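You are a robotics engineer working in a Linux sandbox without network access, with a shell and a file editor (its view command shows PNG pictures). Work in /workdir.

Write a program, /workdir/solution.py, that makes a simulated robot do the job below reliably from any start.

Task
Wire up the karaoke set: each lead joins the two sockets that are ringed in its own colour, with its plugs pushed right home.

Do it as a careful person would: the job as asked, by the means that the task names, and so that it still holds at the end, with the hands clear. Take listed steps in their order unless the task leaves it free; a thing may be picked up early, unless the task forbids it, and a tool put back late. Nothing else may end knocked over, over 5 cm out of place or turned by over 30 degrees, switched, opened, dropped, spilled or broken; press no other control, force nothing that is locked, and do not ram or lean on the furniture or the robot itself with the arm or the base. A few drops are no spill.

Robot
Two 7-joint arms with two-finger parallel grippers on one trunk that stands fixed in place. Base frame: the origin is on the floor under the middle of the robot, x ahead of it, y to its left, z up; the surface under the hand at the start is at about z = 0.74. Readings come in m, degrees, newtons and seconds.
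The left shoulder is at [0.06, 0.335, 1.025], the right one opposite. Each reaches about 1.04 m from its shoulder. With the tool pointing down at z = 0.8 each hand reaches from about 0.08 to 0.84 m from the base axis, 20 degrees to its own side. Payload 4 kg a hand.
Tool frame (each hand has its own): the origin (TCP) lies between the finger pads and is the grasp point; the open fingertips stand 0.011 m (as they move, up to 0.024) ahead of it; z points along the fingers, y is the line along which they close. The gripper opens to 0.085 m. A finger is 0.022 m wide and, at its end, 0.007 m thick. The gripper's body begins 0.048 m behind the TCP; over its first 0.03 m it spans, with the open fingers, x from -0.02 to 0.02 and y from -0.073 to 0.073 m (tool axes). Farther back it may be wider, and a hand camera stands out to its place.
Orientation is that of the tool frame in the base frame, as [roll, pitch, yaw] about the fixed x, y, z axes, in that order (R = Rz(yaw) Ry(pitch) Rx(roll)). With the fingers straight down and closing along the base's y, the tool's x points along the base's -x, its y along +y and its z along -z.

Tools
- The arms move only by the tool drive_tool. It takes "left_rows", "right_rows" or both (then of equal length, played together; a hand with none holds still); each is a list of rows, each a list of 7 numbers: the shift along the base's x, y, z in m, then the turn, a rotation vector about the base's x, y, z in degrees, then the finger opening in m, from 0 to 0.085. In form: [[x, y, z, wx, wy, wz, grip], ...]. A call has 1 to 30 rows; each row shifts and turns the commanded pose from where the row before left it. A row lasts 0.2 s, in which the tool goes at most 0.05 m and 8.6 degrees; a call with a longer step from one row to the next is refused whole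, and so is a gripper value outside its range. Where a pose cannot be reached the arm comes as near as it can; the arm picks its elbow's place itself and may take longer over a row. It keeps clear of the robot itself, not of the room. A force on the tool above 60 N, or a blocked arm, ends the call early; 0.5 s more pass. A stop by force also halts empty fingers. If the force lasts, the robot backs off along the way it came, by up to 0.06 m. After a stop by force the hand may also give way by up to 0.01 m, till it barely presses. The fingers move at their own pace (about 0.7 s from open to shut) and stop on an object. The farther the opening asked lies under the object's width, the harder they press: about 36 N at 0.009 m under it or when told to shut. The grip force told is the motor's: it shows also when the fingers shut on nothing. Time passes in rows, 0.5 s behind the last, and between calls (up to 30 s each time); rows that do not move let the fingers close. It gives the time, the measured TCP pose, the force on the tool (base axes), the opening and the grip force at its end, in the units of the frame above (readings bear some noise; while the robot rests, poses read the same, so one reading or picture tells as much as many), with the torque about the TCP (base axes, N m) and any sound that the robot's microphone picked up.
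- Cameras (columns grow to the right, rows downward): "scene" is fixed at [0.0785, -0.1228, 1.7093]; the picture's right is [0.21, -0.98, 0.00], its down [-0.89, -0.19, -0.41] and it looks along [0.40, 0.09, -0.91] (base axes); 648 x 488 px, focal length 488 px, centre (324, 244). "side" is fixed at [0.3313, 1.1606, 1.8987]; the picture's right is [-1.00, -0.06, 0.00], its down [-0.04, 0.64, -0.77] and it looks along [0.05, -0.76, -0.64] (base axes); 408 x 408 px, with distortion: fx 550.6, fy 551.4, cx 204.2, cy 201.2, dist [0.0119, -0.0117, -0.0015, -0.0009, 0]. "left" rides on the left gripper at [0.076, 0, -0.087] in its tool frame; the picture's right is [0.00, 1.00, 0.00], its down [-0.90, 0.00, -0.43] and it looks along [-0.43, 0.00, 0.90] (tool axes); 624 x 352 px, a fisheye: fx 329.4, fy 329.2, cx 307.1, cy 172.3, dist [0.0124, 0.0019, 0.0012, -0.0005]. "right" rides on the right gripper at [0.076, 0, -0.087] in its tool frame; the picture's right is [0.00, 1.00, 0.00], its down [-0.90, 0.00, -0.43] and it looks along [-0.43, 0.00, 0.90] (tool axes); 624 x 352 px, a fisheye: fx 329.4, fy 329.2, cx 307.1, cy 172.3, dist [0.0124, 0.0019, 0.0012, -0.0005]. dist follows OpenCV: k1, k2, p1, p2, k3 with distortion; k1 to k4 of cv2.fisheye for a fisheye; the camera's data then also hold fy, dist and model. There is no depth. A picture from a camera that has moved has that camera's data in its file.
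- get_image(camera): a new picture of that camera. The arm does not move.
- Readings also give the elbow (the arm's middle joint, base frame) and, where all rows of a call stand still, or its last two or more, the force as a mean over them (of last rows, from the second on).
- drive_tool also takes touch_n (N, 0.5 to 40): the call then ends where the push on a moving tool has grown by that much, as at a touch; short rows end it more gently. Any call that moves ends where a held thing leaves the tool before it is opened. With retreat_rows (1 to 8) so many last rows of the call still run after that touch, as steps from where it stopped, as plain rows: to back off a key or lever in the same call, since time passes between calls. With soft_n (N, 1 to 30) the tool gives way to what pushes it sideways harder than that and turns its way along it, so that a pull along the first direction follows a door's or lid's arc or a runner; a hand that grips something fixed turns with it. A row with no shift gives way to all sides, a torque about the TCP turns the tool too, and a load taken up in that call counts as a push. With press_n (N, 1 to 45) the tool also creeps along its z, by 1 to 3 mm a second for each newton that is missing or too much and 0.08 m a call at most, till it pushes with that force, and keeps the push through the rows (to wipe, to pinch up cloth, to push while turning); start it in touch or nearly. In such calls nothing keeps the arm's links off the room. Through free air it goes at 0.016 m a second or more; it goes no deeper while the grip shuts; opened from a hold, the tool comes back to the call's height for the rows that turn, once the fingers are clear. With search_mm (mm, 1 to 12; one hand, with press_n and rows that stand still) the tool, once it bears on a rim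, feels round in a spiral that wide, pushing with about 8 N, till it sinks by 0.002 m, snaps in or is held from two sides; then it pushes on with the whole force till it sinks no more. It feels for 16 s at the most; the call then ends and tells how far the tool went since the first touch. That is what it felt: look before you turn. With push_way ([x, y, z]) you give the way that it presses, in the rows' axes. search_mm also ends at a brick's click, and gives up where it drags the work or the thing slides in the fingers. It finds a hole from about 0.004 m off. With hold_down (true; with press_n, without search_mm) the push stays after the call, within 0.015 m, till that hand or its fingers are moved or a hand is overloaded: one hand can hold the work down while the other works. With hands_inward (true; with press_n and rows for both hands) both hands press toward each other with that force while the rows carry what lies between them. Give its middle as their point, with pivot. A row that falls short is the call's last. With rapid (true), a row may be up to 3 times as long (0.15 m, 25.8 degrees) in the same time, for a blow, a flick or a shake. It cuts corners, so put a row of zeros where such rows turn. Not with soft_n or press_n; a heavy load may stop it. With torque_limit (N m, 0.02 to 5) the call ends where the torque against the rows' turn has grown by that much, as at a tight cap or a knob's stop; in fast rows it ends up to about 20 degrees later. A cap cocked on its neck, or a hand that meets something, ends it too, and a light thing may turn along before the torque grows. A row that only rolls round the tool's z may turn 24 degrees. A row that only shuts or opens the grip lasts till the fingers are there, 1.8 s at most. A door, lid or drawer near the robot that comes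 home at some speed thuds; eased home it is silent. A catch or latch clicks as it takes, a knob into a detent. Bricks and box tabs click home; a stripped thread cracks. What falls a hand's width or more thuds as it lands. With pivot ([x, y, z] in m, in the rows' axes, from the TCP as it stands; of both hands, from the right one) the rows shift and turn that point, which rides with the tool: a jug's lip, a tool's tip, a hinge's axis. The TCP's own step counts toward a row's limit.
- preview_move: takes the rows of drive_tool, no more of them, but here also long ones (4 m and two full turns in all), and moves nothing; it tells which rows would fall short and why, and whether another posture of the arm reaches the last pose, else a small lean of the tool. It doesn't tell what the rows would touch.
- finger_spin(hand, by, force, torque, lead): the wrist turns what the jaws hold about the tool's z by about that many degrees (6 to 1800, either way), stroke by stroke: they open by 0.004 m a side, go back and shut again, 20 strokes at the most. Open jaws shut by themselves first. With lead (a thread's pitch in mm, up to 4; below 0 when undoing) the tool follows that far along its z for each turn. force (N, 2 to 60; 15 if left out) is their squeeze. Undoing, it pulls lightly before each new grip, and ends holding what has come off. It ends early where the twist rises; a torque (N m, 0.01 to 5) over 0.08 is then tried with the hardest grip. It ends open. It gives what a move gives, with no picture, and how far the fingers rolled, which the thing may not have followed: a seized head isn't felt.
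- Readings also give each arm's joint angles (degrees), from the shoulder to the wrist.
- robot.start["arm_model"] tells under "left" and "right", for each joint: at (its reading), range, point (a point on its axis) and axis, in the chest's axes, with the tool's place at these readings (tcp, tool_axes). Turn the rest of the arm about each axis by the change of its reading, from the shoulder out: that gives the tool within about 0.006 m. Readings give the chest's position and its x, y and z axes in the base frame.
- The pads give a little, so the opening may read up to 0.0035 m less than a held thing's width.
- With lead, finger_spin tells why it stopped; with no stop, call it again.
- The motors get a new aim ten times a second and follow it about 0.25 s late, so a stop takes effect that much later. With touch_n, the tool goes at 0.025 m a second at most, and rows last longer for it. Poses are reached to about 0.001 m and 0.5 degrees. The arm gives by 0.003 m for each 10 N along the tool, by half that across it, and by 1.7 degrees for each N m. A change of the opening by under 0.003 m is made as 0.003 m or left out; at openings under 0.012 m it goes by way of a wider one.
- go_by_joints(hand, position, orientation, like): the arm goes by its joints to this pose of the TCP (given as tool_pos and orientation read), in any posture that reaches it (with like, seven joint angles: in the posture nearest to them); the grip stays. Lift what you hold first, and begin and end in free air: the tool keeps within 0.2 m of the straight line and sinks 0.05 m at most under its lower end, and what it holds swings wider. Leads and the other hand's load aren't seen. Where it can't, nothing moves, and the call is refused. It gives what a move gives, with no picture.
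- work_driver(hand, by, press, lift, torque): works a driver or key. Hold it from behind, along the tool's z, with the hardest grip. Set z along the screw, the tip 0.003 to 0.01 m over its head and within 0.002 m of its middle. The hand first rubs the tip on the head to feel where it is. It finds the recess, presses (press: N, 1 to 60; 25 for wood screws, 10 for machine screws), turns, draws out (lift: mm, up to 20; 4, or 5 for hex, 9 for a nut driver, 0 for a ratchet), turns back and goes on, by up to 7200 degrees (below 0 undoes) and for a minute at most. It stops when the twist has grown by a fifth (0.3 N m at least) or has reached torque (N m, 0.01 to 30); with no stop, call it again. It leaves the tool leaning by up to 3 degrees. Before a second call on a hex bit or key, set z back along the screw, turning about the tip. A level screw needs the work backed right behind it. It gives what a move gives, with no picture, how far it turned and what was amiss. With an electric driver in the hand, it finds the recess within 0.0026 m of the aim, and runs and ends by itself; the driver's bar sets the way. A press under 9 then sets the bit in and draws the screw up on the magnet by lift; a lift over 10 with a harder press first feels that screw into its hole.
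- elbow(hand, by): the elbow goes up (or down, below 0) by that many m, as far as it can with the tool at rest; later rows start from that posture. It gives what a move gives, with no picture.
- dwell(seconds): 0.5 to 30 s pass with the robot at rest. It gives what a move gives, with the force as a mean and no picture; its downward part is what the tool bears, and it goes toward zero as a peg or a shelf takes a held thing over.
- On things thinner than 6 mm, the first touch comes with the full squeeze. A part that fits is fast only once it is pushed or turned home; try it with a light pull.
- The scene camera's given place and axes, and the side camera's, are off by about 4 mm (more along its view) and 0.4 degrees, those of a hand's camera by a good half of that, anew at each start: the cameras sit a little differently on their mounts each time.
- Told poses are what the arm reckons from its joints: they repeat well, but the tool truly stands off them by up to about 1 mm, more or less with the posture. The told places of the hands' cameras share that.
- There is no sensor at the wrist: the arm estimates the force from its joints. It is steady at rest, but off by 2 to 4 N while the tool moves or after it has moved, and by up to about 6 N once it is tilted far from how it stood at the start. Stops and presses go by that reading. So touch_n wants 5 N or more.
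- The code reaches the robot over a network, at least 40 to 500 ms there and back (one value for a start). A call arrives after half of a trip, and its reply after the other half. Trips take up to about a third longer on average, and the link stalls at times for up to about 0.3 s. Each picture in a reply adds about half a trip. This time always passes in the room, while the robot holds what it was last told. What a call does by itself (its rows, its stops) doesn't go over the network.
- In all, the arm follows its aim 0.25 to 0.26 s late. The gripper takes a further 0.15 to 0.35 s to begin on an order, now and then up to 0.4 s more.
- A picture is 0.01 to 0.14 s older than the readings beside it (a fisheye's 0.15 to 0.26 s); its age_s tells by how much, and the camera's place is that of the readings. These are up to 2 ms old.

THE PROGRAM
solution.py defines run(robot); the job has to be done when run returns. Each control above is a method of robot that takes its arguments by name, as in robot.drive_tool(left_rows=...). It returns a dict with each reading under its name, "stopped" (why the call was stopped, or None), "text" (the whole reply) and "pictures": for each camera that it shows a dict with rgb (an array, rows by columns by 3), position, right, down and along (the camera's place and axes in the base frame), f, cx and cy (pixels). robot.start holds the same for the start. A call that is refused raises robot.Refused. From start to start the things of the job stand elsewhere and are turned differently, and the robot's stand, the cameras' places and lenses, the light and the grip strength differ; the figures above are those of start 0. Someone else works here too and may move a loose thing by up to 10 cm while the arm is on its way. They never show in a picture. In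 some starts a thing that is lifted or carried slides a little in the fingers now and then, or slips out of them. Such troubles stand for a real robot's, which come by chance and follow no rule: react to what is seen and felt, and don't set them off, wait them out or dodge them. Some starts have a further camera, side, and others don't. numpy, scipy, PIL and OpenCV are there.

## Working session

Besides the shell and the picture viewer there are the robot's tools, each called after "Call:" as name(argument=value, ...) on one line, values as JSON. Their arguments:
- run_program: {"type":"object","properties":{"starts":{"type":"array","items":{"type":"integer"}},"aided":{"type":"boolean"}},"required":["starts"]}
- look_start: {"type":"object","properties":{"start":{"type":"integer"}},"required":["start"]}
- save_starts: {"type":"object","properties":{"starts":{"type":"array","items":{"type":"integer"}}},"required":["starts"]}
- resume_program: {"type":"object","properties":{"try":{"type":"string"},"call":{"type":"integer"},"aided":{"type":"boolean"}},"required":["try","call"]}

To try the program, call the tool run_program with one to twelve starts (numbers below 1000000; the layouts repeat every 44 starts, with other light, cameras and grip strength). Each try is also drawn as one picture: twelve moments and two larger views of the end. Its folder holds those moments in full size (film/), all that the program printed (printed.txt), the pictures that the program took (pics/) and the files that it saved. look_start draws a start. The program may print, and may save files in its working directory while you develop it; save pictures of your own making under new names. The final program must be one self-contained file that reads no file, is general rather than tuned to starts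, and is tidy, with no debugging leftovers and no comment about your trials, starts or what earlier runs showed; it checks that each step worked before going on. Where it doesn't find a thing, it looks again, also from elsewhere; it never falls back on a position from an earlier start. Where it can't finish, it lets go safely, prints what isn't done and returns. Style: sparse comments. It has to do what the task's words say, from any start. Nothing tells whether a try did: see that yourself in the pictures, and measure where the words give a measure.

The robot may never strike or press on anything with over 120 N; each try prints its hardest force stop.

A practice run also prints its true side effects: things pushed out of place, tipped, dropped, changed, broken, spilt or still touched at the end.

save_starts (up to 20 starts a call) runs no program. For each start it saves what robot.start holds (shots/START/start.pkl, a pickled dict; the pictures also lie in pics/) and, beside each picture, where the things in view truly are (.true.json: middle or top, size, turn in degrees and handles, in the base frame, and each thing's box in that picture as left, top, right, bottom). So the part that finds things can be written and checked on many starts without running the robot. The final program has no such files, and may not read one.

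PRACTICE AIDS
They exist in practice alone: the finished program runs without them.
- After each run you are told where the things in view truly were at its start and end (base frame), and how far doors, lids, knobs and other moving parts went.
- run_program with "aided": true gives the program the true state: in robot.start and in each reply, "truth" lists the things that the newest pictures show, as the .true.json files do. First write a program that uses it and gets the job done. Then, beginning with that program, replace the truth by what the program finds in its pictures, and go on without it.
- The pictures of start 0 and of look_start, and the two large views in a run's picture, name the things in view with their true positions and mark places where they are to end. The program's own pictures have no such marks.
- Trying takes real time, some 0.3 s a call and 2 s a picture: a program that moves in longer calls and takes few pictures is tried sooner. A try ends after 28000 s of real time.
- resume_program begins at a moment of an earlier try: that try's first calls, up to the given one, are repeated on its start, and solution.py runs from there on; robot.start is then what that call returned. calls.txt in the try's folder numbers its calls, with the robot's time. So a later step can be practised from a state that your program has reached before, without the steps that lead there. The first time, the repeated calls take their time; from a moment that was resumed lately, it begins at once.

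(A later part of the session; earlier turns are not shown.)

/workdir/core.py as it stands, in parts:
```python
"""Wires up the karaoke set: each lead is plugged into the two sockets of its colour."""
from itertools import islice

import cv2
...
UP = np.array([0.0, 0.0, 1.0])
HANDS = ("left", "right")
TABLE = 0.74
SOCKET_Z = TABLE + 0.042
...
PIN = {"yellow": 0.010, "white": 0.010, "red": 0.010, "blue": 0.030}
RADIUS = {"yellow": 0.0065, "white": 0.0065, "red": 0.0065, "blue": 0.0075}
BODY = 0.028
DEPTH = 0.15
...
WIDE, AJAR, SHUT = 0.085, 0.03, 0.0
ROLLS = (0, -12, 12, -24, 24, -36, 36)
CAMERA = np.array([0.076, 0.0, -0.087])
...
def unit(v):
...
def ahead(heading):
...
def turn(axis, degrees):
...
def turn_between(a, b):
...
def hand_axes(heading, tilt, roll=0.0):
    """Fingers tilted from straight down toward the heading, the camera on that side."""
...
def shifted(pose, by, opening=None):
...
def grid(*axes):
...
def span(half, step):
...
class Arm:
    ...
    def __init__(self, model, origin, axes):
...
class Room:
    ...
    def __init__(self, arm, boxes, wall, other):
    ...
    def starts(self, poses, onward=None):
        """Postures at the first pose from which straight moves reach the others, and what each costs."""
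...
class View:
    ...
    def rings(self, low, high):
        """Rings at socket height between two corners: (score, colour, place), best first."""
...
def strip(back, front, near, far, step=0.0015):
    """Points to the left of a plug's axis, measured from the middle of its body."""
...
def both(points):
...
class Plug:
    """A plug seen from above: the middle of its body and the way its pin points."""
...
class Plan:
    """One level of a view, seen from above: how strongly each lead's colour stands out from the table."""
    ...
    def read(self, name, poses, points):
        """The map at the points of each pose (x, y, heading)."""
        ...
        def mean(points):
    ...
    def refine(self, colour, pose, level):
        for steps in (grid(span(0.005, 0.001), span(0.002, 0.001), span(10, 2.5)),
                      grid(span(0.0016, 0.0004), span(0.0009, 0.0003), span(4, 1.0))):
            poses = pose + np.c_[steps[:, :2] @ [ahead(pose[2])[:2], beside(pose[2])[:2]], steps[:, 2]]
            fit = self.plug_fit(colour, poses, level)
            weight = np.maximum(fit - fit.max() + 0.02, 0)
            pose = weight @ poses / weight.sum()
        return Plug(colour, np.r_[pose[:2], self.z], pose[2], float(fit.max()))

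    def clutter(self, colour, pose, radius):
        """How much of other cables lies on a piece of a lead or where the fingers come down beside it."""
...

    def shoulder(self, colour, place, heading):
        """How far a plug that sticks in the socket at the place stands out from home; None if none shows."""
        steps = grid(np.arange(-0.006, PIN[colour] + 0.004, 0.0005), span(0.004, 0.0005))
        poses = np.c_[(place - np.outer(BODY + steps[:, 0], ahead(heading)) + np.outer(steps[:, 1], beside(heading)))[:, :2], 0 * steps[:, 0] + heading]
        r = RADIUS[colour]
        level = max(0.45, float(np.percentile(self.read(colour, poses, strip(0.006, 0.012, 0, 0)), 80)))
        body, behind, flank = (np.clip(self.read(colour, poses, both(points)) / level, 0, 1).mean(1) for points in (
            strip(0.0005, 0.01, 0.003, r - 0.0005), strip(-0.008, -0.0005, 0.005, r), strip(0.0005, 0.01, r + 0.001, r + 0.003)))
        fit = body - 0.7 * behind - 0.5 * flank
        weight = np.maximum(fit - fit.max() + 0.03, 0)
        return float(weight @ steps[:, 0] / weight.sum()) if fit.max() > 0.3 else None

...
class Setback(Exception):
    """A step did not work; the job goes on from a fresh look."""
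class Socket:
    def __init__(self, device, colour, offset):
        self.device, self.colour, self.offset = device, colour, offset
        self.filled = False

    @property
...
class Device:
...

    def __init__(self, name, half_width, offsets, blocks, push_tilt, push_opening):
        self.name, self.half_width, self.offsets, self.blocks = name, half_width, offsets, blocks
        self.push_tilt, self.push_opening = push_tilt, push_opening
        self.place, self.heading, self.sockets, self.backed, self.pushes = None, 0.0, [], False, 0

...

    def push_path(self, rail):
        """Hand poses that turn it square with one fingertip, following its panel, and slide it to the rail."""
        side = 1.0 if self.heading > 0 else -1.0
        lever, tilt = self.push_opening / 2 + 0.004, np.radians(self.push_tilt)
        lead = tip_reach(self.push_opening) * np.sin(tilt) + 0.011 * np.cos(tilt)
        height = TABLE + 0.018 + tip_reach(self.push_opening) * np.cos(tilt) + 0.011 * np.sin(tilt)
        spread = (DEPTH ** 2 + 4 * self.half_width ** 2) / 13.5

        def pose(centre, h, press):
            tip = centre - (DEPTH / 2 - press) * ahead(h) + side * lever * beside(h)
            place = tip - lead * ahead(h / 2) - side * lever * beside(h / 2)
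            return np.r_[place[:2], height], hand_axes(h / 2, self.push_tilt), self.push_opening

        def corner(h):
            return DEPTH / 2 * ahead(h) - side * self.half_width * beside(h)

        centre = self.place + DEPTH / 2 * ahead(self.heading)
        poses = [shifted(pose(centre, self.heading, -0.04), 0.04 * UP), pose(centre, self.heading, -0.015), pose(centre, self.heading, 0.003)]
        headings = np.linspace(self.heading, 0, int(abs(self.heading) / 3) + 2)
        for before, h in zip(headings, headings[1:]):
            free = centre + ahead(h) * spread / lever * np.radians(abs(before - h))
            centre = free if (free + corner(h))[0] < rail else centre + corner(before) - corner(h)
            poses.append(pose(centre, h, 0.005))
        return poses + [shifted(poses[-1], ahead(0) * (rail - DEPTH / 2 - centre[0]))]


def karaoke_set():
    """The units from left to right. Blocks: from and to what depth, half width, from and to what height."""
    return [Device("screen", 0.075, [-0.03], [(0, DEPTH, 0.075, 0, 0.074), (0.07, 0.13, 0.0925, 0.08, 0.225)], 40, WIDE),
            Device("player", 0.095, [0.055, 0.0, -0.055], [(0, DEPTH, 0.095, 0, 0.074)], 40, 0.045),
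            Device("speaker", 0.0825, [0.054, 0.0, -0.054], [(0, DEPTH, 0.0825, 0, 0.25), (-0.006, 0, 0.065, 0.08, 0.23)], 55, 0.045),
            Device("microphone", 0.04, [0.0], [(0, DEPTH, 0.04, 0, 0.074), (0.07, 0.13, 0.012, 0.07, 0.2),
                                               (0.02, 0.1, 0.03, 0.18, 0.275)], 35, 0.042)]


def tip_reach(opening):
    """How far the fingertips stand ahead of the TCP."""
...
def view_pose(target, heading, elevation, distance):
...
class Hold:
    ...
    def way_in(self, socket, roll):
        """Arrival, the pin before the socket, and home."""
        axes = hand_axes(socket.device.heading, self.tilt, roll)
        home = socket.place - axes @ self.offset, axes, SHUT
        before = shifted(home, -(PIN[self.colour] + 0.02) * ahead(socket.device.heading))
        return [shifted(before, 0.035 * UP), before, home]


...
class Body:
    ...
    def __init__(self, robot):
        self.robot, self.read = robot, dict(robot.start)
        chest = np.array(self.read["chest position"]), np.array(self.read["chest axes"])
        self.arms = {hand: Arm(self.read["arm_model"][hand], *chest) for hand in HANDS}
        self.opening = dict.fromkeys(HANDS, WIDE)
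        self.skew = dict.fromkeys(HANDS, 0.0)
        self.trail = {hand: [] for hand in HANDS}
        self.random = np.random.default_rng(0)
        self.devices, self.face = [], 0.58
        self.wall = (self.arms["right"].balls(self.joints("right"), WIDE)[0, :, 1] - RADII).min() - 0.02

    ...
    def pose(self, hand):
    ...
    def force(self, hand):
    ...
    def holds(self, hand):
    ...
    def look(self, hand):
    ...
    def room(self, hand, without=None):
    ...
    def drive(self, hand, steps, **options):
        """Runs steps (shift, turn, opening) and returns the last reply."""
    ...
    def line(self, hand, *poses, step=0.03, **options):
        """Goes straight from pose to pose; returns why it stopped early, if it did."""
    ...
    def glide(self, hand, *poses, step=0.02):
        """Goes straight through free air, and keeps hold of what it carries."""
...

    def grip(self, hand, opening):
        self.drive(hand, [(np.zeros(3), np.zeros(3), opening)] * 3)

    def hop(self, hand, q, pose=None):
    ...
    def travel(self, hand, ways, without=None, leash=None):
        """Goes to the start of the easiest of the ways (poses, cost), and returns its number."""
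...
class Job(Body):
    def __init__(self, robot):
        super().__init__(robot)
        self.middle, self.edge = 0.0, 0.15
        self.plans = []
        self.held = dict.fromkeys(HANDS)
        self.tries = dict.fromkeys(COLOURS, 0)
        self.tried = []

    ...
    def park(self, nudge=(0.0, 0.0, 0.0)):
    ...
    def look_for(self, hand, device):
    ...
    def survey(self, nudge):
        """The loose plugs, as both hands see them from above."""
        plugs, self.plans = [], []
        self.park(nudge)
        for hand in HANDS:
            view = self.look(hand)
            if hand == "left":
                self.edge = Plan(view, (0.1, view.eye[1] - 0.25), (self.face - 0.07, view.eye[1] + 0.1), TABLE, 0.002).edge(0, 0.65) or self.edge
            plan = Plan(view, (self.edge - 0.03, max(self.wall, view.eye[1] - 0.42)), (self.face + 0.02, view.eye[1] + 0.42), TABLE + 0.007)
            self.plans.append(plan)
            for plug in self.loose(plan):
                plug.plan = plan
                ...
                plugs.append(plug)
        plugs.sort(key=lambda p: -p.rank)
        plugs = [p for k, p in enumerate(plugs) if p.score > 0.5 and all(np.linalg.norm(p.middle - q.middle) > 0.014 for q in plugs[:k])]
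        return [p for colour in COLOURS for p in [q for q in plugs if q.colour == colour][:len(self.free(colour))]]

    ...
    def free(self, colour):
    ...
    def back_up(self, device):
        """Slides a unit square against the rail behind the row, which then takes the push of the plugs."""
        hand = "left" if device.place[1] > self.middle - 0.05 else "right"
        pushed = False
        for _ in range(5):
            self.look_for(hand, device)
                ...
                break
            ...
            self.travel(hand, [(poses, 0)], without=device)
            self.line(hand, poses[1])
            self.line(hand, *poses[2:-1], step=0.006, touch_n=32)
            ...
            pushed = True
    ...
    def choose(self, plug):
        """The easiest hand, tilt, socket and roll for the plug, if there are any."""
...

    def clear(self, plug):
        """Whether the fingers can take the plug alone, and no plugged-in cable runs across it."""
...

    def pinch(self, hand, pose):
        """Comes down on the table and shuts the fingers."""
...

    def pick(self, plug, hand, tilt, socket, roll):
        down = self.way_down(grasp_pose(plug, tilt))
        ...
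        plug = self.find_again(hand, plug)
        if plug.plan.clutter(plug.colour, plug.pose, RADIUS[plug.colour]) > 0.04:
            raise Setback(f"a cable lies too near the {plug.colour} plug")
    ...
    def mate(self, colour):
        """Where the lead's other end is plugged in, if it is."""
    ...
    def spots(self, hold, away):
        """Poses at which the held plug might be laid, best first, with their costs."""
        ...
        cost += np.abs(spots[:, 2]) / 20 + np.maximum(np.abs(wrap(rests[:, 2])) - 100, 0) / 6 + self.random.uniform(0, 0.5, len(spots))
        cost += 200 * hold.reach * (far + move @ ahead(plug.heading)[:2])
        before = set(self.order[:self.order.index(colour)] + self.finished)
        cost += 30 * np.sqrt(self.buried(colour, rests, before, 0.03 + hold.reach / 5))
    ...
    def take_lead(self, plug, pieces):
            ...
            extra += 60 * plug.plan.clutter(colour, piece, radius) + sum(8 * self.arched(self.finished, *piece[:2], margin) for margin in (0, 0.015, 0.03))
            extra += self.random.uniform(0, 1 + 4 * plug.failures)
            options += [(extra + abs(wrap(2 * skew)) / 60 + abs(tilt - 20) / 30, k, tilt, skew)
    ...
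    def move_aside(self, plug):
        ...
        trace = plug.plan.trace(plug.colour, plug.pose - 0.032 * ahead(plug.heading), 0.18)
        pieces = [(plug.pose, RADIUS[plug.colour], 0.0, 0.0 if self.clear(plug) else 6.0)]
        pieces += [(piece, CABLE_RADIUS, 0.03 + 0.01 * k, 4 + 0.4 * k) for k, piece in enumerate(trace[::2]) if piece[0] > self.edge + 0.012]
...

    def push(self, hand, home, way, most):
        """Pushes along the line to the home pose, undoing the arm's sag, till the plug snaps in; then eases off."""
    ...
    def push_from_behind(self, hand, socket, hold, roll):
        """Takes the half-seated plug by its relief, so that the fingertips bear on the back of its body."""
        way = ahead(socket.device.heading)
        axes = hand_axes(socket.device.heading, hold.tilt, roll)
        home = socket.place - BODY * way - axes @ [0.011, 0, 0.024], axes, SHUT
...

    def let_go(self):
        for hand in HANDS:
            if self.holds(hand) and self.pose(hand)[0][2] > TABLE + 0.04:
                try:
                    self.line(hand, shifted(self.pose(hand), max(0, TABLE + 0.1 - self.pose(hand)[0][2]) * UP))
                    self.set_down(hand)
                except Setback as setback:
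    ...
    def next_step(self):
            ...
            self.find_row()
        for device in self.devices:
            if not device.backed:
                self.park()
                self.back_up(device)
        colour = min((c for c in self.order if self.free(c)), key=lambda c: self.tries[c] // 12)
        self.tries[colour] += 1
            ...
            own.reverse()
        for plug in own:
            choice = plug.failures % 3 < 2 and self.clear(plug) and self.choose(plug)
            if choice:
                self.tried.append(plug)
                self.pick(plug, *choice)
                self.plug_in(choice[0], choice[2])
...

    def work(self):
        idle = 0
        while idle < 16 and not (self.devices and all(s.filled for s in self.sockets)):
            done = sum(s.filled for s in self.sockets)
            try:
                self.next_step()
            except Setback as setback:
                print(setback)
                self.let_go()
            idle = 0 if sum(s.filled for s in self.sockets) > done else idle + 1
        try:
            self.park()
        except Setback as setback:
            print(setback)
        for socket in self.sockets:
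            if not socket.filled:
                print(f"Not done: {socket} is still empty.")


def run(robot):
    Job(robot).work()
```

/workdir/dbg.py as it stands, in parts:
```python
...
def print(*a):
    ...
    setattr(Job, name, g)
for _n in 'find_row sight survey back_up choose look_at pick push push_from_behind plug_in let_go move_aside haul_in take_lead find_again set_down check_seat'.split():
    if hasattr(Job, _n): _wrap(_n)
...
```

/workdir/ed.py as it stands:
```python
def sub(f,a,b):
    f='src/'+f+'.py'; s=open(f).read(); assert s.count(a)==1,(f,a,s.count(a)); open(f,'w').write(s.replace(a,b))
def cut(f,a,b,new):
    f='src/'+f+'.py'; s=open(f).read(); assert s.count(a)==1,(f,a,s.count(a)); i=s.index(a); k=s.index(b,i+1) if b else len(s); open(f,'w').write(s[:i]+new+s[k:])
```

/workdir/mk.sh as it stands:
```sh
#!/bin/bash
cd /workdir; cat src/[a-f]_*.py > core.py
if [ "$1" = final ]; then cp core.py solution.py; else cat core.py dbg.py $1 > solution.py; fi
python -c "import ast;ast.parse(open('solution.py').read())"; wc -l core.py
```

```bash
cd /workdir; cp -r src src_020; cat > e7.py <<'E'
from ed import *
# plug score
sub('c_see','''        return Plug(colour, np.r_[pose[:2], self.z], pose[2], float(fit.max()))
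''','''        body, behind, beyond = (self.read(colour, pose, both(strip(back, front, 0.0005, 0.007))).mean() + 1e-6
                                for back, front in ((-0.012, 0.012), (-0.04, -0.028), (0.026, 0.036)))
        cable_like = 0.7 * np.clip(behind / body - 0.5, 0, 0.7) + 0.2 * min(beyond / body, 1) + 0.3 * max(0.6 - body, 0)
        return Plug(colour, np.r_[pose[:2], self.z], pose[2], float(fit.max() - cable_like))
''')
sub('c_see','''    def shoulder(self''','''    def share(self, colours, pose, zone):
        return sum(float((self.read(colour, pose, zone) > 0.4).mean()) for colour in colours)

    def shoulder(self''')
# backing
sub('d_set','def __init__(self, name, half_width, offsets, blocks, push_tilt, push_opening):','def __init__(self, name, half_width, offsets, blocks, push_tilts, push_opening):')
sub('d_set','self.push_tilt, self.push_opening = push_tilt, push_opening','self.push_tilts, self.push_opening = push_tilts, push_opening')
sub('d_set','self.place, self.heading, self.sockets, self.backed, self.pushes = None, 0.0, [], False, 0','self.place, self.heading, self.sockets = None, 0.0, []\n        self.backed, self.tries = False, 0')
sub('d_set','def push_path(self, rail):','def push_path(self, rail, tilt):')
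cut('d_set','        lever, tilt = ','        spread = ','''        lever, t = self.push_opening / 2 + 0.004, np.radians(tilt)
        lead = tip_reach(self.push_opening) * np.sin(t) + 0.011 * np.cos(t)
        height = TABLE + 0.018 + tip_reach(self.push_opening) * np.cos(t) + 0.011 * np.sin(t)
''')
sub('d_set','        spread = (DEPTH','        gyration = (DEPTH')
sub('d_set','ahead(h) * spread / lever','ahead(h) * gyration / lever')
sub('d_set','hand_axes(h / 2, self.push_tilt)','hand_axes(h / 2, tilt)')
sub('d_set','0.225)], 40, WIDE)','0.225)], (40, 35, 45, 28), WIDE)')
sub('d_set','0.074)], 40, 0.045)','0.074)], (40, 35, 45, 28), 0.045)')
sub('d_set','0.23)], 55, 0.045)','0.23)], (55, 50, 45), 0.045)')
sub('d_set','0.275)], 35, 0.042)','0.275)], (35, 30, 40, 25), 0.042)')
cut('f_job','''        hand = "left" if device.place[1] > self.middle - 0.05''','''            self.line(hand, poses[1])''','''        hands = HANDS if device.place[1] > self.middle - 0.05 else HANDS[::-1]
        hand, pushed = hands[0], False
        for _ in range(5):
            self.look_for(hand, device)
            if abs(device.heading) < 1.5 and (pushed or self.face - device.place[0] < 0.002):
                break
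            ways = [(device.push_path(self.face + DEPTH, tilt), 2 * k) for k, tilt in enumerate(device.push_tilts)]
            if not any(len(self.room(hand).starts(poses, self.room(hand, device))[0]) for poses, _ in ways):
                self.park()
                hand = HANDS[1 - HANDS.index(hand)]
            poses = ways[self.travel(hand, ways, without=device)][0]
''')
sub('f_job','''        hands = HANDS if device.place[1] > self.middle - 0.05 else HANDS[::-1]
        hand, pushed = hands[0], False
''','''        hand = "left" if device.place[1] > self.middle - 0.05 else "right"
        pushed = False
''')
sub('f_job','''        for device in self.devices:
            if not device.backed:
                self.park()
                self.back_up(device)
''','''        for device in sorted(self.devices, key=lambda d: (d.tries, d.place[0])):
            if not device.backed and device.tries < 4:
                device.tries += 1
                self.park()
                self.back_up(device)
                device.tries = 0
''')
# standoff
sub('d_set','''        before = shifted(home, -(PIN[self.colour] + 0.02) * ahead(socket.device.heading))''','''        way = ahead(socket.device.heading)
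        before = shifted(home, -way * max(PIN[self.colour] + 0.02, 0.045 + axes @ (CAMERA - self.offset) @ way))''')
sub('d_set','"""Arrival, the pin before the socket, and home."""','"""Arrival, the pin before the socket with the ring in view, and home."""')
# clear
cut('f_job','    def clear(self','    def pinch(','''    def crossed(self, plug):
        """Whether a plugged-in lead runs across the plug or close by it."""
        return plug.plan.share(self.finished, plug.pose, both(strip(-0.045, BODY / 2 + PIN[plug.colour], 0.006, 0.016))) > 0.02

    def clear(self, plug, daring):
        """Whether the fingers can take the plug alone; when daring, they may nudge loose things aside."""
        return not self.crossed(plug) and plug.plan.clutter(plug.colour, plug.pose, RADIUS[plug.colour]) < (0.3 if daring else 0.03)

''')
sub('f_job','def pick(self, plug, hand, tilt, socket, roll):','def pick(self, plug, daring, hand, tilt, socket, roll):')
sub('f_job','if plug.plan.clutter(plug.colour, plug.pose, RADIUS[plug.colour]) > 0.04:','if not self.clear(plug, daring):')
sub('f_job','''        for plug in own:
            choice = plug.failures % 3 < 2 and self.clear(plug) and self.choose(plug)
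            if choice:
                self.tried.append(plug)
                self.pick(plug, *choice)''','''        daring = self.tries[colour] % 2 == 0
        for plug in sorted(own, key=lambda p: not self.clear(p, False)):
            choice = plug.failures % 3 < 2 and self.clear(plug, daring) and self.choose(plug)
            if choice:
                self.tried.append(plug)
                self.pick(plug, daring, *choice)''')
sub('f_job','0.0 if self.clear(plug) else 6.0)]','25 * self.crossed(plug) + 40 * max(0.65 - plug.score, 0))]')
sub('f_job','''            extra += self.random.uniform(0, 1 + 4 * plug.failures)''','''            extra += 60 * plug.plan.share(self.finished, piece, grid(span(0.03, 0.002), span(0.03, 0.002)))
            extra += self.random.uniform(0, 1 + 4 * plug.failures)''')
sub('f_job','''        cost += 200 * hold.reach * (far + move @ ahead(plug.heading)[:2])
''','''        cost += 8 * np.abs(spots[:, 1] - np.mean([s.place[1] for s in self.free(colour)]))
        cost += 200 * hold.reach * (far - move @ unit((hold.grasp[0] + 0.024 * hold.grasp[1][:, 2] - plug.middle)[:2]))
''')
sub('f_job','if p.score > 0.5 and all','if p.score > 0.47 and all')
# pushing
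cut('f_job','    def push(self','    def let_go(','''    def push(self, hand, home, way, most, reach):
        """Pushes toward the home pose, undoing the arm's sag, till the plug snaps in or the hand is so far past it."""
        zero, aim = self.force(hand) @ way, self.pose(hand)
        snapped, push = False, 0.0
        for _ in range(30):
            place, axes, opening = self.pose(hand)
            left = (home[0] - place) @ way
            if snapped or push > most or left < -reach:
                break
            shift = home[0] - place - left * way + way * (0.003 if push > 2 or left < 0.016 else 0.005)
            spin = turn_between(axes, home[1])
            aim = aim[0] + shift, turn(spin, 1.0) @ aim[1], opening
            reply = self.drive(hand, [(shift, spin, opening), (0 * shift, 0 * spin, opening)])
            snapped = bool(re.search("heard:.*(snap|click)", reply["text"]))
            push = zero - self.force(hand) @ way
            if reply["stopped"]:
                return snapped
        place, axes, opening = self.pose(hand)
        shift, spin = 0.9 * (place - aim[0]), 0.9 * turn_between(aim[1], axes)
        self.drive(hand, [(shift / 2, spin / 2, opening)] * 2)
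        return snapped

    def push_from_behind(self, hand, socket, axes, gap):
        """Takes the half-seated plug by its relief, so that the fingertips bear on the back of its body."""
        way = ahead(socket.device.heading)
        home = socket.place - BODY * way - axes @ [0.011, 0, 0.024], axes, SHUT
        start = shifted(home, -(gap + 0.005) * way - 0.003 * UP, 0.024)
        self.grip(hand, 0.024)
        self.glide(hand, shifted(start, 0.03 * UP), start, step=0.01)
        self.glide(hand, start)
        self.grip(hand, SHUT)
        return self.holds(hand) and self.push(hand, home, way, 48, 0.006)

    def check_seat(self, hand, socket):
        """Lets go, backs away and measures how far the plug stands out from home; None if it is not in the socket."""
        way = ahead(socket.device.heading)
        self.grip(hand, AJAR)
        self.line(hand, shifted(self.pose(hand), 0.03 * UP - 0.005 * way), shifted(self.pose(hand), 0.06 * UP - 0.03 * way), step=0.015)
        self.grip(hand, WIDE)
        plan = Plan(self.look(hand), socket.place - [0.16, 0.1, 0], socket.place + [0.02, 0.1, 0], SOCKET_Z, 0.0007)
        return plan.shoulder(socket.colour, socket.place, socket.device.heading)

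    def plug_in(self, hand, socket):
        hold, way = self.held[hand], ahead(socket.device.heading)
        roll = ROLLS[self.travel(hand, [(hold.way_in(socket, r), abs(r) / 10) for r in ROLLS], leash=self.mate(socket.colour))]
        self.glide(hand, hold.way_in(socket, roll)[1], step=0.015)
        found = [place for _, colour, place in self.look(hand).rings(socket.place - 0.02, socket.place + 0.02) if colour == socket.colour]
        if not found:
            socket.device.backed = False
            raise Setback(f"{socket} is not where it was")
        socket.device.place += found[0] - socket.place
        home = hold.way_in(socket, roll)[2]
        self.glide(hand, shifted(home, -(PIN[socket.colour] + 0.008) * way), step=0.006)
        socket.home = self.push(hand, home, way, 32, 0.0)
        gap = self.check_seat(hand, socket)
        for _ in range(3):
            if socket.home or gap is None:
                break
            socket.filled = True
            socket.home = self.push_from_behind(hand, socket, home[1], gap)
            gap = self.check_seat(hand, socket)
        socket.filled = socket.home or gap is not None
        if not socket.filled:
            socket.device.backed = False
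            raise Setback(f"the plug missed {socket}")

    def inspect(self):
        """Looks along the row for sockets that have come empty again."""
        for hand, devices in zip(HANDS, (self.devices[:2], self.devices[2:])):
            self.park()
            sockets = [socket for device in devices for socket in device.sockets]
            middle = np.mean([socket.place for socket in sockets], 0)
            self.travel(hand, [([view_pose(middle, heading, elevation, 0.33)], abs(heading) / 10 + (elevation - 63) / 6)
                               for heading in (-20, 0, 20) for elevation in (63, 71, 79)])
            view = self.look(hand)
            for socket in sockets:
                if any(score > 0.72 and colour == socket.colour for score, colour, _ in view.rings(socket.place - 0.04, socket.place + 0.04)):
                    socket.filled = socket.home = socket.device.backed = False

    # ------------------------------------------------------------ all of it

''')
sub('d_set','        self.filled = False\n','        self.filled = self.home = False\n')
sub('a_geom','from itertools import islice\n','import re\nfrom itertools import islice\n')
cut('f_job','    def work(self','def run(robot)','''    def work(self):
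        idle, most = 0, 0
        while idle < 20 and not (self.devices and all(s.filled for s in self.sockets)):
            try:
                self.next_step()
                if all(s.filled for s in self.sockets):
                    self.inspect()
            except Setback as setback:
                print(setback)
                self.let_go()
            done = sum(s.filled for s in self.sockets)
            idle, most = 0 if done > most else idle + 1, max(done, most)
        try:
            self.park()
        except Setback as setback:
            print(setback)
        if not self.devices:
            print("Not done: nothing is plugged in.")
        for socket in self.sockets:
            if not socket.home:
                print(f"Not done: {socket} " + ("has its plug only part way in." if socket.filled else "is still empty."))


''')
sub('f_job','''    def let_go(self):
        for hand in HANDS:
            if self.holds(hand) and self.pose(hand)[0][2] > TABLE + 0.04:
                try:
                    self.line(hand, shifted(self.pose(hand), max(0, TABLE + 0.1 - self.pose(hand)[0][2]) * UP))
''','''    def let_go(self):
        for hand in HANDS:
            if self.holds(hand) and self.held[hand] and self.pose(hand)[0][2] > TABLE + 0.04:
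                try:
                    self.line(hand, shifted(self.pose(hand), max(0, TABLE + 0.1 - self.pose(hand)[0][2]) * UP))
''')
sub('e_bot','''    def grip(self, hand, opening):
''','''    def grip(self, hand, opening):
        self.held[hand] = None
''')
sub('e_bot','''        self.trail = {''','''        self.held = dict.fromkeys(HANDS)
        self.trail = {''')
sub('f_job','''        self.held = dict.fromkeys(HANDS)
''','')
E
python e7.py && sed -i 's/set_down check_seat/set_down check_seat inspect/' dbg.py && ./mk.sh && python -m pyflakes core.py; sed -n '/def back_up/,/def way_down/p' src/f_job.py
```

```text
1314 core.py
    def back_up(self, device):
        """Slides a unit square against the rail behind the row, which then takes the push of the plugs."""
        hand = "left" if device.place[1] > self.middle - 0.05 else "right"
        pushed = False
        for _ in range(5):
            self.look_for(hand, device)
            if abs(device.heading) < 1.5 and (pushed or self.face - device.place[0] < 0.002):
                break
            ways = [(device.push_path(self.face + DEPTH, tilt), 2 * k) for k, tilt in enumerate(device.push_tilts)]
            if not any(len(self.room(hand).starts(poses, self.room(hand, device))[0]) for poses, _ in ways):
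                self.park()
                hand = HANDS[1 - HANDS.index(hand)]
            poses = ways[self.travel(hand, ways, without=device)][0]
            self.line(hand, poses[1])
            self.line(hand, *poses[2:-1], step=0.006, touch_n=32)
            self.line(hand, shifted(self.pose(hand), (poses[-1][0][0] - self.pose(hand)[0][0] + 0.03) * ahead(0)), step=0.005, touch_n=22)
            place, axes, opening = self.pose(hand)
            device.place[:2], device.heading = place[:2] + 0.02 * ahead(0)[:2], 0.0
            self.line(hand, (place - 0.03 * ahead(0), axes, opening), (place - 0.04 * ahead(0) + 0.05 * UP, axes, opening))
            pushed = True
        device.backed = True
        if abs(device.heading) < 2.0:
            device.heading = 0.0

    # ------------------------------------------------------------ picking
    def way_down(self, pose):
python3.13: No module named pyflakes
```

Call:
run_program(starts=[4,5,8,12,6,9,11,13], aided=true)

```text
start 4: the program ran to its end; ended at 692 s after 418 calls; force stops 0; side effects: none; picture: runs/021_start4/film.png
truly, at the start (base frame, m): yellow lead middle [0.467, 0.074, 0.743]; yellow plug middle [0.49, -0.065, 0.746], turned 21.0 degrees; yellow plug middle [0.542, -0.045, 0.746], turned 21.0 degrees; white lead middle [0.337, 0.071, 0.743]; white plug middle [0.355, -0.068, 0.746], turned 19.0 degrees; white plug middle [0.408, -0.05, 0.746], turned 19.0 degrees; red lead middle [0.378, -0.366, 0.743]; red plug middle [0.332, -0.243, 0.746], turned 2.0 degrees; red plug middle [0.382, -0.219, 0.746], turned 8.0 degrees; blue lead middle [0.429, -0.333, 0.744]; blue plug middle [0.486, -0.193, 0.747], turned -32.0 degrees; blue plug middle [0.532, -0.226, 0.747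], turned -30.0 degrees; powered speaker middle [0.667, -0.244, 0.865], turned -91.0 degrees; desk microphone middle [0.646, -0.409, 0.876], turned -109.0 degrees; small screen middle [0.663, 0.144, 0.853], turned -89.0 degrees
truly, at the end (base frame, m): yellow lead middle [0.47, 0.07, 0.76]; yellow plug middle [0.597, 0.113, 0.782], turned 91.0 degrees; yellow plug middle [0.597, 0.007, 0.782], turned 89.0 degrees; white lead middle [0.476, -0.119, 0.759]; white plug middle [0.597, -0.049, 0.782], turned 90.0 degrees; white plug middle [0.597, -0.191, 0.781], turned 90.0 degrees; red lead middle [0.515, -0.235, 0.768]; red plug middle [0.596, -0.105, 0.782], turned -88.0 degrees; red plug middle [0.597, -0.243, 0.782], turned -91.0 degrees; blue lead middle [0.463, -0.353, 0.757]; blue plug middle [0.606, -0.295, 0.782], turned -90.0 degrees; blue plug middle [0.607, -0.416, 0.782], turned -90.0 degrees; powered speaker middle [0.686, -0.243, 0.865], turned -90.0 degrees; small screen middle [0.686, 0.143, 0.853], turned -90.0 degrees; desk microphone middle [0.686, -0.416, 0.876], turned -90.0 degrees
behind False | behind False | behind False | behind True | behind True | Not done: the blue socket of the microphone has its plug only part way in. cpu 25

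start 5: the program ran to its end; ended at 668 s after 369 calls; force stops 0; side effects: none; picture: runs/021_start5/film.png
truly, at the start (base frame, m): yellow lead middle [0.617, 0.16, 0.743]; yellow plug middle [0.584, 0.023, 0.746], turned -2.0 degrees; yellow plug middle [0.639, 0.021, 0.746], turned -2.0 degrees; white lead middle [0.457, 0.124, 0.743]; white plug middle [0.476, -0.015, 0.746], turned 19.0 degrees; white plug middle [0.528, 0.003, 0.746], turned 19.0 degrees; red lead middle [0.506, -0.354, 0.743]; red plug middle [0.528, -0.215, 0.746], turned -20.0 degrees; red plug middle [0.579, -0.234, 0.747], turned -20.0 degrees; blue lead middle [0.581, -0.224, 0.743]; blue plug middle [0.525, -0.082, 0.747], turned 5.0 degrees; blue plug middle [0.579, -0.077, 0.747], turned 5.0 degrees; small screen middle [0.784, 0.2, 0.853], turned -89.0 degrees; powered speaker middle [0.785, -0.195, 0.865], turned -90.0 degrees; desk microphone middle [0.77, -0.365, 0.876], turned -104.0 degrees; disc player middle [0.785, 0.0, 0.777], turned -90.0 degrees
truly, at the end (base frame, m): yellow lead middle [0.561, 0.118, 0.758]; yellow plug middle [0.695, 0.056, 0.782], turned 90.0 degrees; yellow plug middle [0.696, 0.171, 0.781], turned 91.0 degrees; white lead middle [0.563, -0.067, 0.759]; white plug middle [0.697, -0.143, 0.782], turned 90.0 degrees; white plug middle [0.696, 0.001, 0.781], turned 90.0 degrees; red lead middle [0.59, -0.15, 0.759]; red plug middle [0.697, -0.195, 0.782], turned -91.0 degrees; red plug middle [0.696, -0.054, 0.782], turned -88.0 degrees; blue lead middle [0.606, -0.246, 0.761]; blue plug middle [0.706, -0.247, 0.782], turned -91.0 degrees; blue plug middle [0.706, -0.373, 0.782], turned -90.0 degrees; powered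 speaker middle [0.786, -0.195, 0.865], turned -90.0 degrees; small screen middle [0.786, 0.202, 0.853], turned -90.0 degrees; desk microphone middle [0.786, -0.373, 0.876], turned -90.0 degrees
the fingers came down on something | the fingers came down on something | behind True cpu 30

start 8: the program ran to its end; ended at 516 s after 271 calls; force stops 0; side effects: none; picture: runs/021_start8/film.png
truly, at the start (base frame, m): yellow lead middle [0.581, 0.143, 0.743]; yellow plug middle [0.589, 0.002, 0.746], turned 15.0 degrees; yellow plug middle [0.643, 0.016, 0.746], turned 15.0 degrees; white lead middle [0.466, 0.116, 0.743]; white plug middle [0.483, -0.024, 0.746], turned 18.0 degrees; white plug middle [0.535, -0.006, 0.746], turned 18.0 degrees; red lead middle [0.447, -0.349, 0.743]; red plug middle [0.441, -0.208, 0.746], turned -9.0 degrees; red plug middle [0.495, -0.217, 0.746], turned -9.0 degrees; blue lead middle [0.635, -0.398, 0.743]; blue plug middle [0.61, -0.261, 0.747], turned 16.0 degrees; blue plug middle [0.663, -0.246, 0.747], turned 16.0 degrees; powered speaker middle [0.785, -0.245, 0.865], turned -90.0 degrees; desk microphone middle [0.737, -0.406, 0.876], turned -110.0 degrees
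truly, at the end (base frame, m): yellow lead middle [0.561, 0.064, 0.757]; yellow plug middle [0.696, 0.005, 0.781], turned 90.0 degrees; yellow plug middle [0.696, 0.11, 0.781], turned 90.0 degrees; white lead middle [0.563, -0.117, 0.759]; white plug middle [0.697, -0.193, 0.782], turned 90.0 degrees; white plug middle [0.697, -0.05, 0.782], turned 90.0 degrees; red lead middle [0.564, -0.171, 0.759]; red plug middle [0.697, -0.105, 0.782], turned -90.0 degrees; red plug middle [0.697, -0.245, 0.782], turned -90.0 degrees; blue lead middle [0.574, -0.368, 0.757]; blue plug middle [0.706, -0.414, 0.782], turned -90.0 degrees; blue plug middle [0.707, -0.297, 0.782], turned -90.0 degrees; powered speaker middle [0.786, -0.245, 0.865], turned -90.0 degrees; desk microphone middle [0.786, -0.414, 0.876], turned -90.0 degrees
 cpu 21

start 12: the program ran to its end; ended at 686 s after 393 calls; force stops 0; side effects: none; picture: runs/021_start12/film.png
truly, at the start (base frame, m): yellow lead middle [0.472, 0.185, 0.743]; yellow plug middle [0.521, 0.054, 0.747], turned 32.0 degrees; yellow plug middle [0.568, 0.081, 0.747], turned 29.0 degrees; white lead middle [0.517, 0.124, 0.743]; white plug middle [0.497, -0.014, 0.746], turned 3.0 degrees; white plug middle [0.552, -0.013, 0.746], turned 2.0 degrees; red lead middle [0.569, -0.354, 0.743]; red plug middle [0.482, -0.243, 0.746], turned 27.0 degrees; red plug middle [0.531, -0.219, 0.746], turned 27.0 degrees; blue lead middle [0.606, -0.276, 0.744]; blue plug middle [0.571, -0.14, 0.747], turned 17.0 degrees; blue plug middle [0.624, -0.125, 0.747], turned 17.0 degrees; powered speaker middle [0.735, -0.195, 0.865], turned -90.0 degrees; desk microphone middle [0.711, -0.354, 0.876], turned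 -103.0 degrees; small screen middle [0.735, 0.19, 0.853], turned -90.0 degrees
truly, at the end (base frame, m): yellow lead middle [0.519, 0.123, 0.758]; yellow plug middle [0.645, 0.159, 0.782], turned 90.0 degrees; yellow plug middle [0.644, 0.063, 0.781], turned 87.0 degrees; white lead middle [0.514, -0.043, 0.757]; white plug middle [0.645, -0.142, 0.782], turned 87.0 degrees; white plug middle [0.642, 0.009, 0.781], turned 85.0 degrees; red lead middle [0.523, -0.125, 0.758]; red plug middle [0.646, -0.195, 0.782], turned -91.0 degrees; red plug middle [0.639, -0.046, 0.782], turned -92.0 degrees; blue lead middle [0.55, -0.352, 0.765]; blue plug middle [0.656, -0.247, 0.782], turned -90.0 degrees; blue plug middle [0.657, -0.357, 0.782], turned -90.0 degrees; powered speaker middle [0.736, -0.195, 0.865], turned -90.0 degrees; small screen middle [0.736, 0.19, 0.853], turned -90.0 degrees; desk microphone middle [0.736, -0.357, 0.876], turned -90.0 degrees
 cpu 35

start 6: the program ran to its end; ended at 791 s after 420 calls; force stops 0; side effects: none; picture: runs/021_start6/film.png
truly, at the start (base frame, m): yellow lead middle [0.535, 0.162, 0.743]; yellow plug middle [0.502, 0.025, 0.746], turned -2.0 degrees; yellow plug middle [0.557, 0.023, 0.746], turned -2.0 degrees; white lead middle [0.368, 0.157, 0.743]; white plug middle [0.382, 0.018, 0.746], turned 17.0 degrees; white plug middle [0.434, 0.034, 0.746], turned 17.0 degrees; red lead middle [0.316, -0.26, 0.741]; red plug middle [0.354, -0.125, 0.746], turned -27.0 degrees; red plug middle [0.403, -0.15, 0.746], turned -27.0 degrees; blue lead middle [0.533, -0.288, 0.743]; blue plug middle [0.52, -0.138, 0.747], turned -5.0 degrees; blue plug middle [0.574, -0.144, 0.747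], turned -5.0 degrees; small screen middle [0.664, 0.2, 0.853], turned -85.0 degrees; powered speaker middle [0.685, -0.195, 0.865], turned -90.0 degrees; disc player middle [0.685, 0.0, 0.777], turned -90.0 degrees; desk microphone middle [0.677, -0.361, 0.876], turned -105.0 degrees
truly, at the end (base frame, m): yellow lead middle [0.462, 0.121, 0.757]; yellow plug middle [0.596, 0.054, 0.782], turned 91.0 degrees; yellow plug middle [0.594, 0.169, 0.781], turned 90.0 degrees; white lead middle [0.463, -0.067, 0.759]; white plug middle [0.596, -0.143, 0.782], turned 91.0 degrees; white plug middle [0.597, 0.0, 0.782], turned 90.0 degrees; red lead middle [0.475, -0.131, 0.759]; red plug middle [0.597, -0.195, 0.782], turned -90.0 degrees; red plug middle [0.596, -0.056, 0.782], turned -89.0 degrees; blue lead middle [0.475, -0.318, 0.759]; blue plug middle [0.606, -0.374, 0.782], turned -90.0 degrees; blue plug middle [0.607, -0.247, 0.782], turned -90.0 degrees; powered speaker middle [0.686, -0.195, 0.865], turned -90.0 degrees; small screen middle [0.686, 0.199, 0.853], turned -90.0 degrees; desk microphone middle [0.686, -0.374, 0.876], turned -90.0 degrees
behind True | behind True | behind False | behind False | behind False | Not done: the yellow socket of the screen has its plug only part way in. cpu 25

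start 9: the program ran to its end; ended at 599 s after 327 calls; force stops 0; side effects: none; picture: runs/021_start9/film.png
truly, at the start (base frame, m): yellow lead middle [0.547, 0.227, 0.743]; yellow plug middle [0.54, 0.086, 0.746], turned 9.0 degrees; yellow plug middle [0.594, 0.094, 0.746], turned 9.0 degrees; white lead middle [0.364, 0.233, 0.739]; white plug middle [0.387, 0.094, 0.746], turned 22.0 degrees; white plug middle [0.438, 0.114, 0.746], turned 22.0 degrees; red lead middle [0.474, -0.136, 0.743]; red plug middle [0.493, 0.003, 0.746], turned -19.0 degrees; red plug middle [0.545, -0.015, 0.746], turned -19.0 degrees; blue lead middle [0.523, -0.347, 0.743]; blue plug middle [0.528, -0.197, 0.747], turned -12.0 degrees; blue plug middle [0.581, -0.208, 0.747], turned -12.0 degrees; powered speaker middle [0.735, -0.195, 0.865], turned -90.0 degrees; desk microphone middle [0.706, -0.341, 0.876], turned -94.0 degrees; small screen middle [0.735, 0.19, 0.853], turned -90.0 degrees; disc player middle [0.735, 0.0, 0.777], turned -90.0 degrees
truly, at the end (base frame, m): yellow lead middle [0.512, 0.115, 0.76]; yellow plug middle [0.647, 0.057, 0.782], turned 89.0 degrees; yellow plug middle [0.646, 0.16, 0.782], turned 89.0 degrees; white lead middle [0.525, -0.068, 0.76]; white plug middle [0.646, 0.001, 0.781], turned 91.0 degrees; white plug middle [0.647, -0.143, 0.782], turned 90.0 degrees; red lead middle [0.513, -0.128, 0.758]; red plug middle [0.646, -0.054, 0.782], turned -90.0 degrees; red plug middle [0.646, -0.195, 0.782], turned -90.0 degrees; blue lead middle [0.52, -0.305, 0.759]; blue plug middle [0.656, -0.34, 0.782], turned -90.0 degrees; blue plug middle [0.656, -0.247, 0.782], turned -90.0 degrees; powered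 speaker middle [0.736, -0.195, 0.865], turned -90.0 degrees; small screen middle [0.736, 0.19, 0.853], turned -90.0 degrees; desk microphone middle [0.736, -0.34, 0.876], turned -90.0 degrees
behind True | behind True cpu 25

start 11: the program ran to its end; ended at 712 s after 337 calls; force stops 0; side effects: none; picture: runs/021_start11/film.png
truly, at the start (base frame, m): yellow lead middle [0.552, 0.255, 0.743]; yellow plug middle [0.504, 0.122, 0.746], turned -9.0 degrees; yellow plug middle [0.558, 0.114, 0.746], turned -9.0 degrees; white lead middle [0.462, 0.17, 0.743]; white plug middle [0.437, 0.037, 0.746], turned -7.0 degrees; white plug middle [0.492, 0.03, 0.746], turned -7.0 degrees; red lead middle [0.486, -0.193, 0.743]; red plug middle [0.392, -0.088, 0.746], turned 30.0 degrees; red plug middle [0.44, -0.06, 0.746], turned 30.0 degrees; blue lead middle [0.611, -0.29, 0.772]; blue plug middle [0.573, -0.154, 0.747], turned 4.0 degrees; blue plug middle [0.629, -0.15, 0.747], turned 4.0 degrees; small screen middle [0.735, 0.19, 0.853], turned -90.0 degrees; powered speaker middle [0.731, -0.197, 0.865], turned -89.0 degrees; disc player middle [0.735, 0.0, 0.777], turned -90.0 degrees; desk microphone middle [0.703, -0.345, 0.876], turned -88.0 degrees
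truly, at the end (base frame, m): yellow lead middle [0.512, 0.115, 0.759]; yellow plug middle [0.647, 0.055, 0.782], turned 90.0 degrees; yellow plug middle [0.646, 0.159, 0.782], turned 90.0 degrees; white lead middle [0.513, -0.078, 0.76]; white plug middle [0.646, -0.145, 0.782], turned 90.0 degrees; white plug middle [0.647, 0.0, 0.782], turned 90.0 degrees; red lead middle [0.525, -0.13, 0.758]; red plug middle [0.646, -0.197, 0.782], turned -91.0 degrees; red plug middle [0.646, -0.055, 0.782], turned -89.0 degrees; blue lead middle [0.53, -0.318, 0.761]; blue plug middle [0.656, -0.345, 0.782], turned -90.0 degrees; blue plug middle [0.655, -0.249, 0.782], turned -89.0 degrees; powered speaker middle [0.736, -0.197, 0.865], turned -90.0 degrees; small screen middle [0.735, 0.19, 0.853], turned -90.0 degrees; desk microphone middle [0.736, -0.345, 0.876], turned -90.0 degrees
behind True | behind True cpu 25

start 13: the program ran to its end; ended at 556 s after 314 calls; force stops 0; side effects: none; picture: runs/021_start13/film.png
truly, at the start (base frame, m): yellow lead middle [0.485, 0.202, 0.743]; yellow plug middle [0.449, 0.066, 0.746], turned -4.0 degrees; yellow plug middle [0.504, 0.062, 0.746], turned -4.0 degrees; white lead middle [0.337, 0.133, 0.743]; white plug middle [0.336, -0.008, 0.746], turned 11.0 degrees; white plug middle [0.39, 0.002, 0.746], turned 11.0 degrees; red lead middle [0.383, -0.239, 0.743]; red plug middle [0.331, -0.109, 0.746], turned 10.0 degrees; red plug middle [0.385, -0.099, 0.746], turned 10.0 degrees; blue lead middle [0.489, -0.215, 0.743]; blue plug middle [0.433, -0.075, 0.747], turned 11.0 degrees; blue plug middle [0.487, -0.064, 0.747], turned 11.0 degrees; powered speaker middle [0.678, -0.247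, 0.865], turned -90.0 degrees; desk microphone middle [0.675, -0.423, 0.876], turned -112.0 degrees; small screen middle [0.677, 0.147, 0.853], turned -90.0 degrees; disc player middle [0.685, -0.05, 0.777], turned -90.0 degrees
truly, at the end (base frame, m): yellow lead middle [0.462, 0.067, 0.759]; yellow plug middle [0.595, 0.005, 0.782], turned 91.0 degrees; yellow plug middle [0.597, 0.116, 0.781], turned 90.0 degrees; white lead middle [0.475, -0.119, 0.76]; white plug middle [0.597, -0.05, 0.782], turned 91.0 degrees; white plug middle [0.597, -0.194, 0.782], turned 89.0 degrees; red lead middle [0.475, -0.18, 0.758]; red plug middle [0.596, -0.246, 0.782], turned -91.0 degrees; red plug middle [0.596, -0.105, 0.781], turned -90.0 degrees; blue lead middle [0.464, -0.377, 0.759]; blue plug middle [0.605, -0.299, 0.782], turned -90.0 degrees; blue plug middle [0.607, -0.447, 0.782], turned -90.0 degrees; powered speaker middle [0.686, -0.247, 0.865], turned -90.0 degrees; small screen middle [0.686, 0.146, 0.853], turned -90.0 degrees
behind True cpu 23
```

```bash
cd /workdir; cat > pl.py <<'E'
import re,sys
for r in sys.argv[1:]:
    L=open(f'runs/{r}/log.txt').read().split('\n'); out=None
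    for l in L:
        if l.startswith('+ plug_in'): name=l[10:40]; sx=float(re.search(r'\[(0\.\d+),',l).group(1)); out=[]
        m=re.match(r'\d+ plug_in(\S*) . dr t \S+ \[(\S+), (\S+), (\S+)\].* F \[(\S+), (\S+), (\S+)\] g (\S+)',l)
        if m and m.group(1).endswith('push'): out.append(f'{(sx-float(m.group(2)))*1000:.0f}:{-float(m.group(5)):.0f}{"*" if "heard" in l else ""}')
        elif m and 'heard' in l: out.append('HEARD'+m.group(1)+l[l.index('heard'):])
        if l.startswith('+ push ') and out is not None: out.append(f'(g{g})')
        if m: g=m.group(8)
        if l.startswith('- check_seat'): out.append('GAP '+l.split()[2]+'\n   ')
        if l.startswith('- plug_in') and sum('GAP' in o for o in out)>1: print(r,name,' '.join(out))
E
python pl.py 021_start4 021_start6 021_start5 021_start9 021_start11 021_start13
```

```text
021_start4 [right <blue@microphone [0.611 (g0.0148) 60:2 55:2 50:3 45:5 44:8 41:7 38:8 37:10 37:14 36:19 36:23 29:16 26:15 26:5* GAP 0.0006
    (g0.0068) 56:5 56:9 55:14 55:17 54:20 54:24 54:28 54:29 54:31 54:32 53:34 53:2 GAP 0.0000
    (g0.0065) 56:6 55:10 55:14 55:19 55:21 55:27 55:30 55:30 55:32 54:34 54:3 GAP -0.0002
    (g0.0065) 55:6 55:10 55:13 55:18 55:23 55:28 55:31 55:33 54:33 53:35 52:36 51:3 GAP -0.0002
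   
021_start4 [right <blue@speaker [0.6119,  (g0.0148) 59:3 54:4 49:3 45:5 41:8 40:11 38:11 38:18 36:20 35:25 35:29 33:32 26:22 26:6 GAP 0.0023
    (g0.0068) 58:7 58:14 58:17 57:21 56:24* 56:7 GAP 0.0010
   
021_start4 [right <red@speaker [0.6118, - (g0.0127) 41:3 38:3 36:4 34:6 33:10 32:12 31:15 30:19 30:23 30:26 27:27 27:6 GAP 0.0042
    (g0.0068) 62:6 62:11 62:16 62:20 58:20* 58:4 GAP 0.0002
   
021_start6 [left <red@speaker [0.6122, -0 (g0.0127) 40:-0 36:-0 34:1 34:4 33:8 32:11 31:14 31:18 30:22 28:23 26:22 26:3 GAP 0.0047
    (g0.0069) 62:5 62:8 62:10 62:13 62:18 62:20 58:20* 58:3 GAP 0.0006
   
021_start6 [left <white@player [0.6101, 0 (g0.0127) 40:-0 36:0 33:1 32:4 31:8 30:11 29:13 28:14 28:18 27:21 25:20 25:-1 GAP 0.0047
    (g0.0069) 61:4 61:8 61:14 61:18 61:22 56:20* 56:2 GAP 0.0013
   
021_start6 [left <yellow@screen [0.6131,  (g0.0127) 38:0 34:-0 31:1 30:4 28:6 27:10 27:12 26:15 26:19 25:21 22:18 22:4 GAP 0.0010
    (g0.006) 56:6 56:10 56:14 54:16 54:20 53:24 53:29 53:30 52:31 53:32 52:33 53:34 52:36 52:37 55:5 GAP 0.0016
    (g0.006) 57:4 57:8 56:12 55:15 55:21 54:23 54:27 54:28 54:28 54:29 53:29 54:31 53:31 56:6 GAP 0.0017
    (g0.006) 56:5 56:9 55:11 54:16 54:19 53:23 53:28 53:29 53:30 53:32 52:33 52:33 52:36 52:38 55:6 GAP 0.0014
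   
021_start5 [right <blue@speaker [0.7093,  (g0.0147) 62:0 57:3 54:7 49:3 45:6 41:6 39:7 38:9 37:15 36:18 36:22 31:20 28:17 28:2 GAP 0.0013
    (g0.0059) 60:5 60:10 60:14 60:19 59:22* 59:4 GAP 0.0008
   
021_start9 [right <blue@speaker [0.6606,  (g0.0148) 59:-1 55:-1 49:-2 45:-0 41:1 38:2 37:7 37:11 35:11 34:17 29:13 26:13 25:2 GAP 0.0008
    (g0.0067) 57:3 57:6 57:12 56:14* 56:2 GAP 0.0003
   
021_start9 [right <red@player [0.66, -0.0 (g0.0129) 41:-2 38:-1 36:1 35:5 33:7 32:10 31:12 30:16 28:16 28:2 GAP 0.0023
    (g0.0064) 60:2 61:8 59:12* 59:2 GAP 0.0004
   
021_start11 [right <blue@speaker [0.6601,  (g0.0149) 60:2 55:2 50:2 46:3 45:10 42:9 39:10 39:14 36:14 35:18 34:21 34:26 28:21 25:19 25:3 GAP -0.0014
    (g0.0072) 56:3 56:9 56:14* 56:-1 GAP -0.0009
   
021_start11 [right <red@player [0.6591, -0 (g0.0128) 37:0 34:-1 32:2 31:5 29:9 28:12 28:17 27:20 27:24 27:29 27:31 27:34 27:4 GAP 0.0055
    (g0.0072) 59:3 59:10 59:14 59:19 55:17* 55:3 GAP 0.0014
   
021_start13 [left <yellow@player [0.611, 0 (g0.0128) 43:2 39:1 36:1 35:3 33:5 31:9 29:10 29:3 GAP 0.0008
    (g0.0064) 60:7* 60:3 GAP 0.0019
   
```

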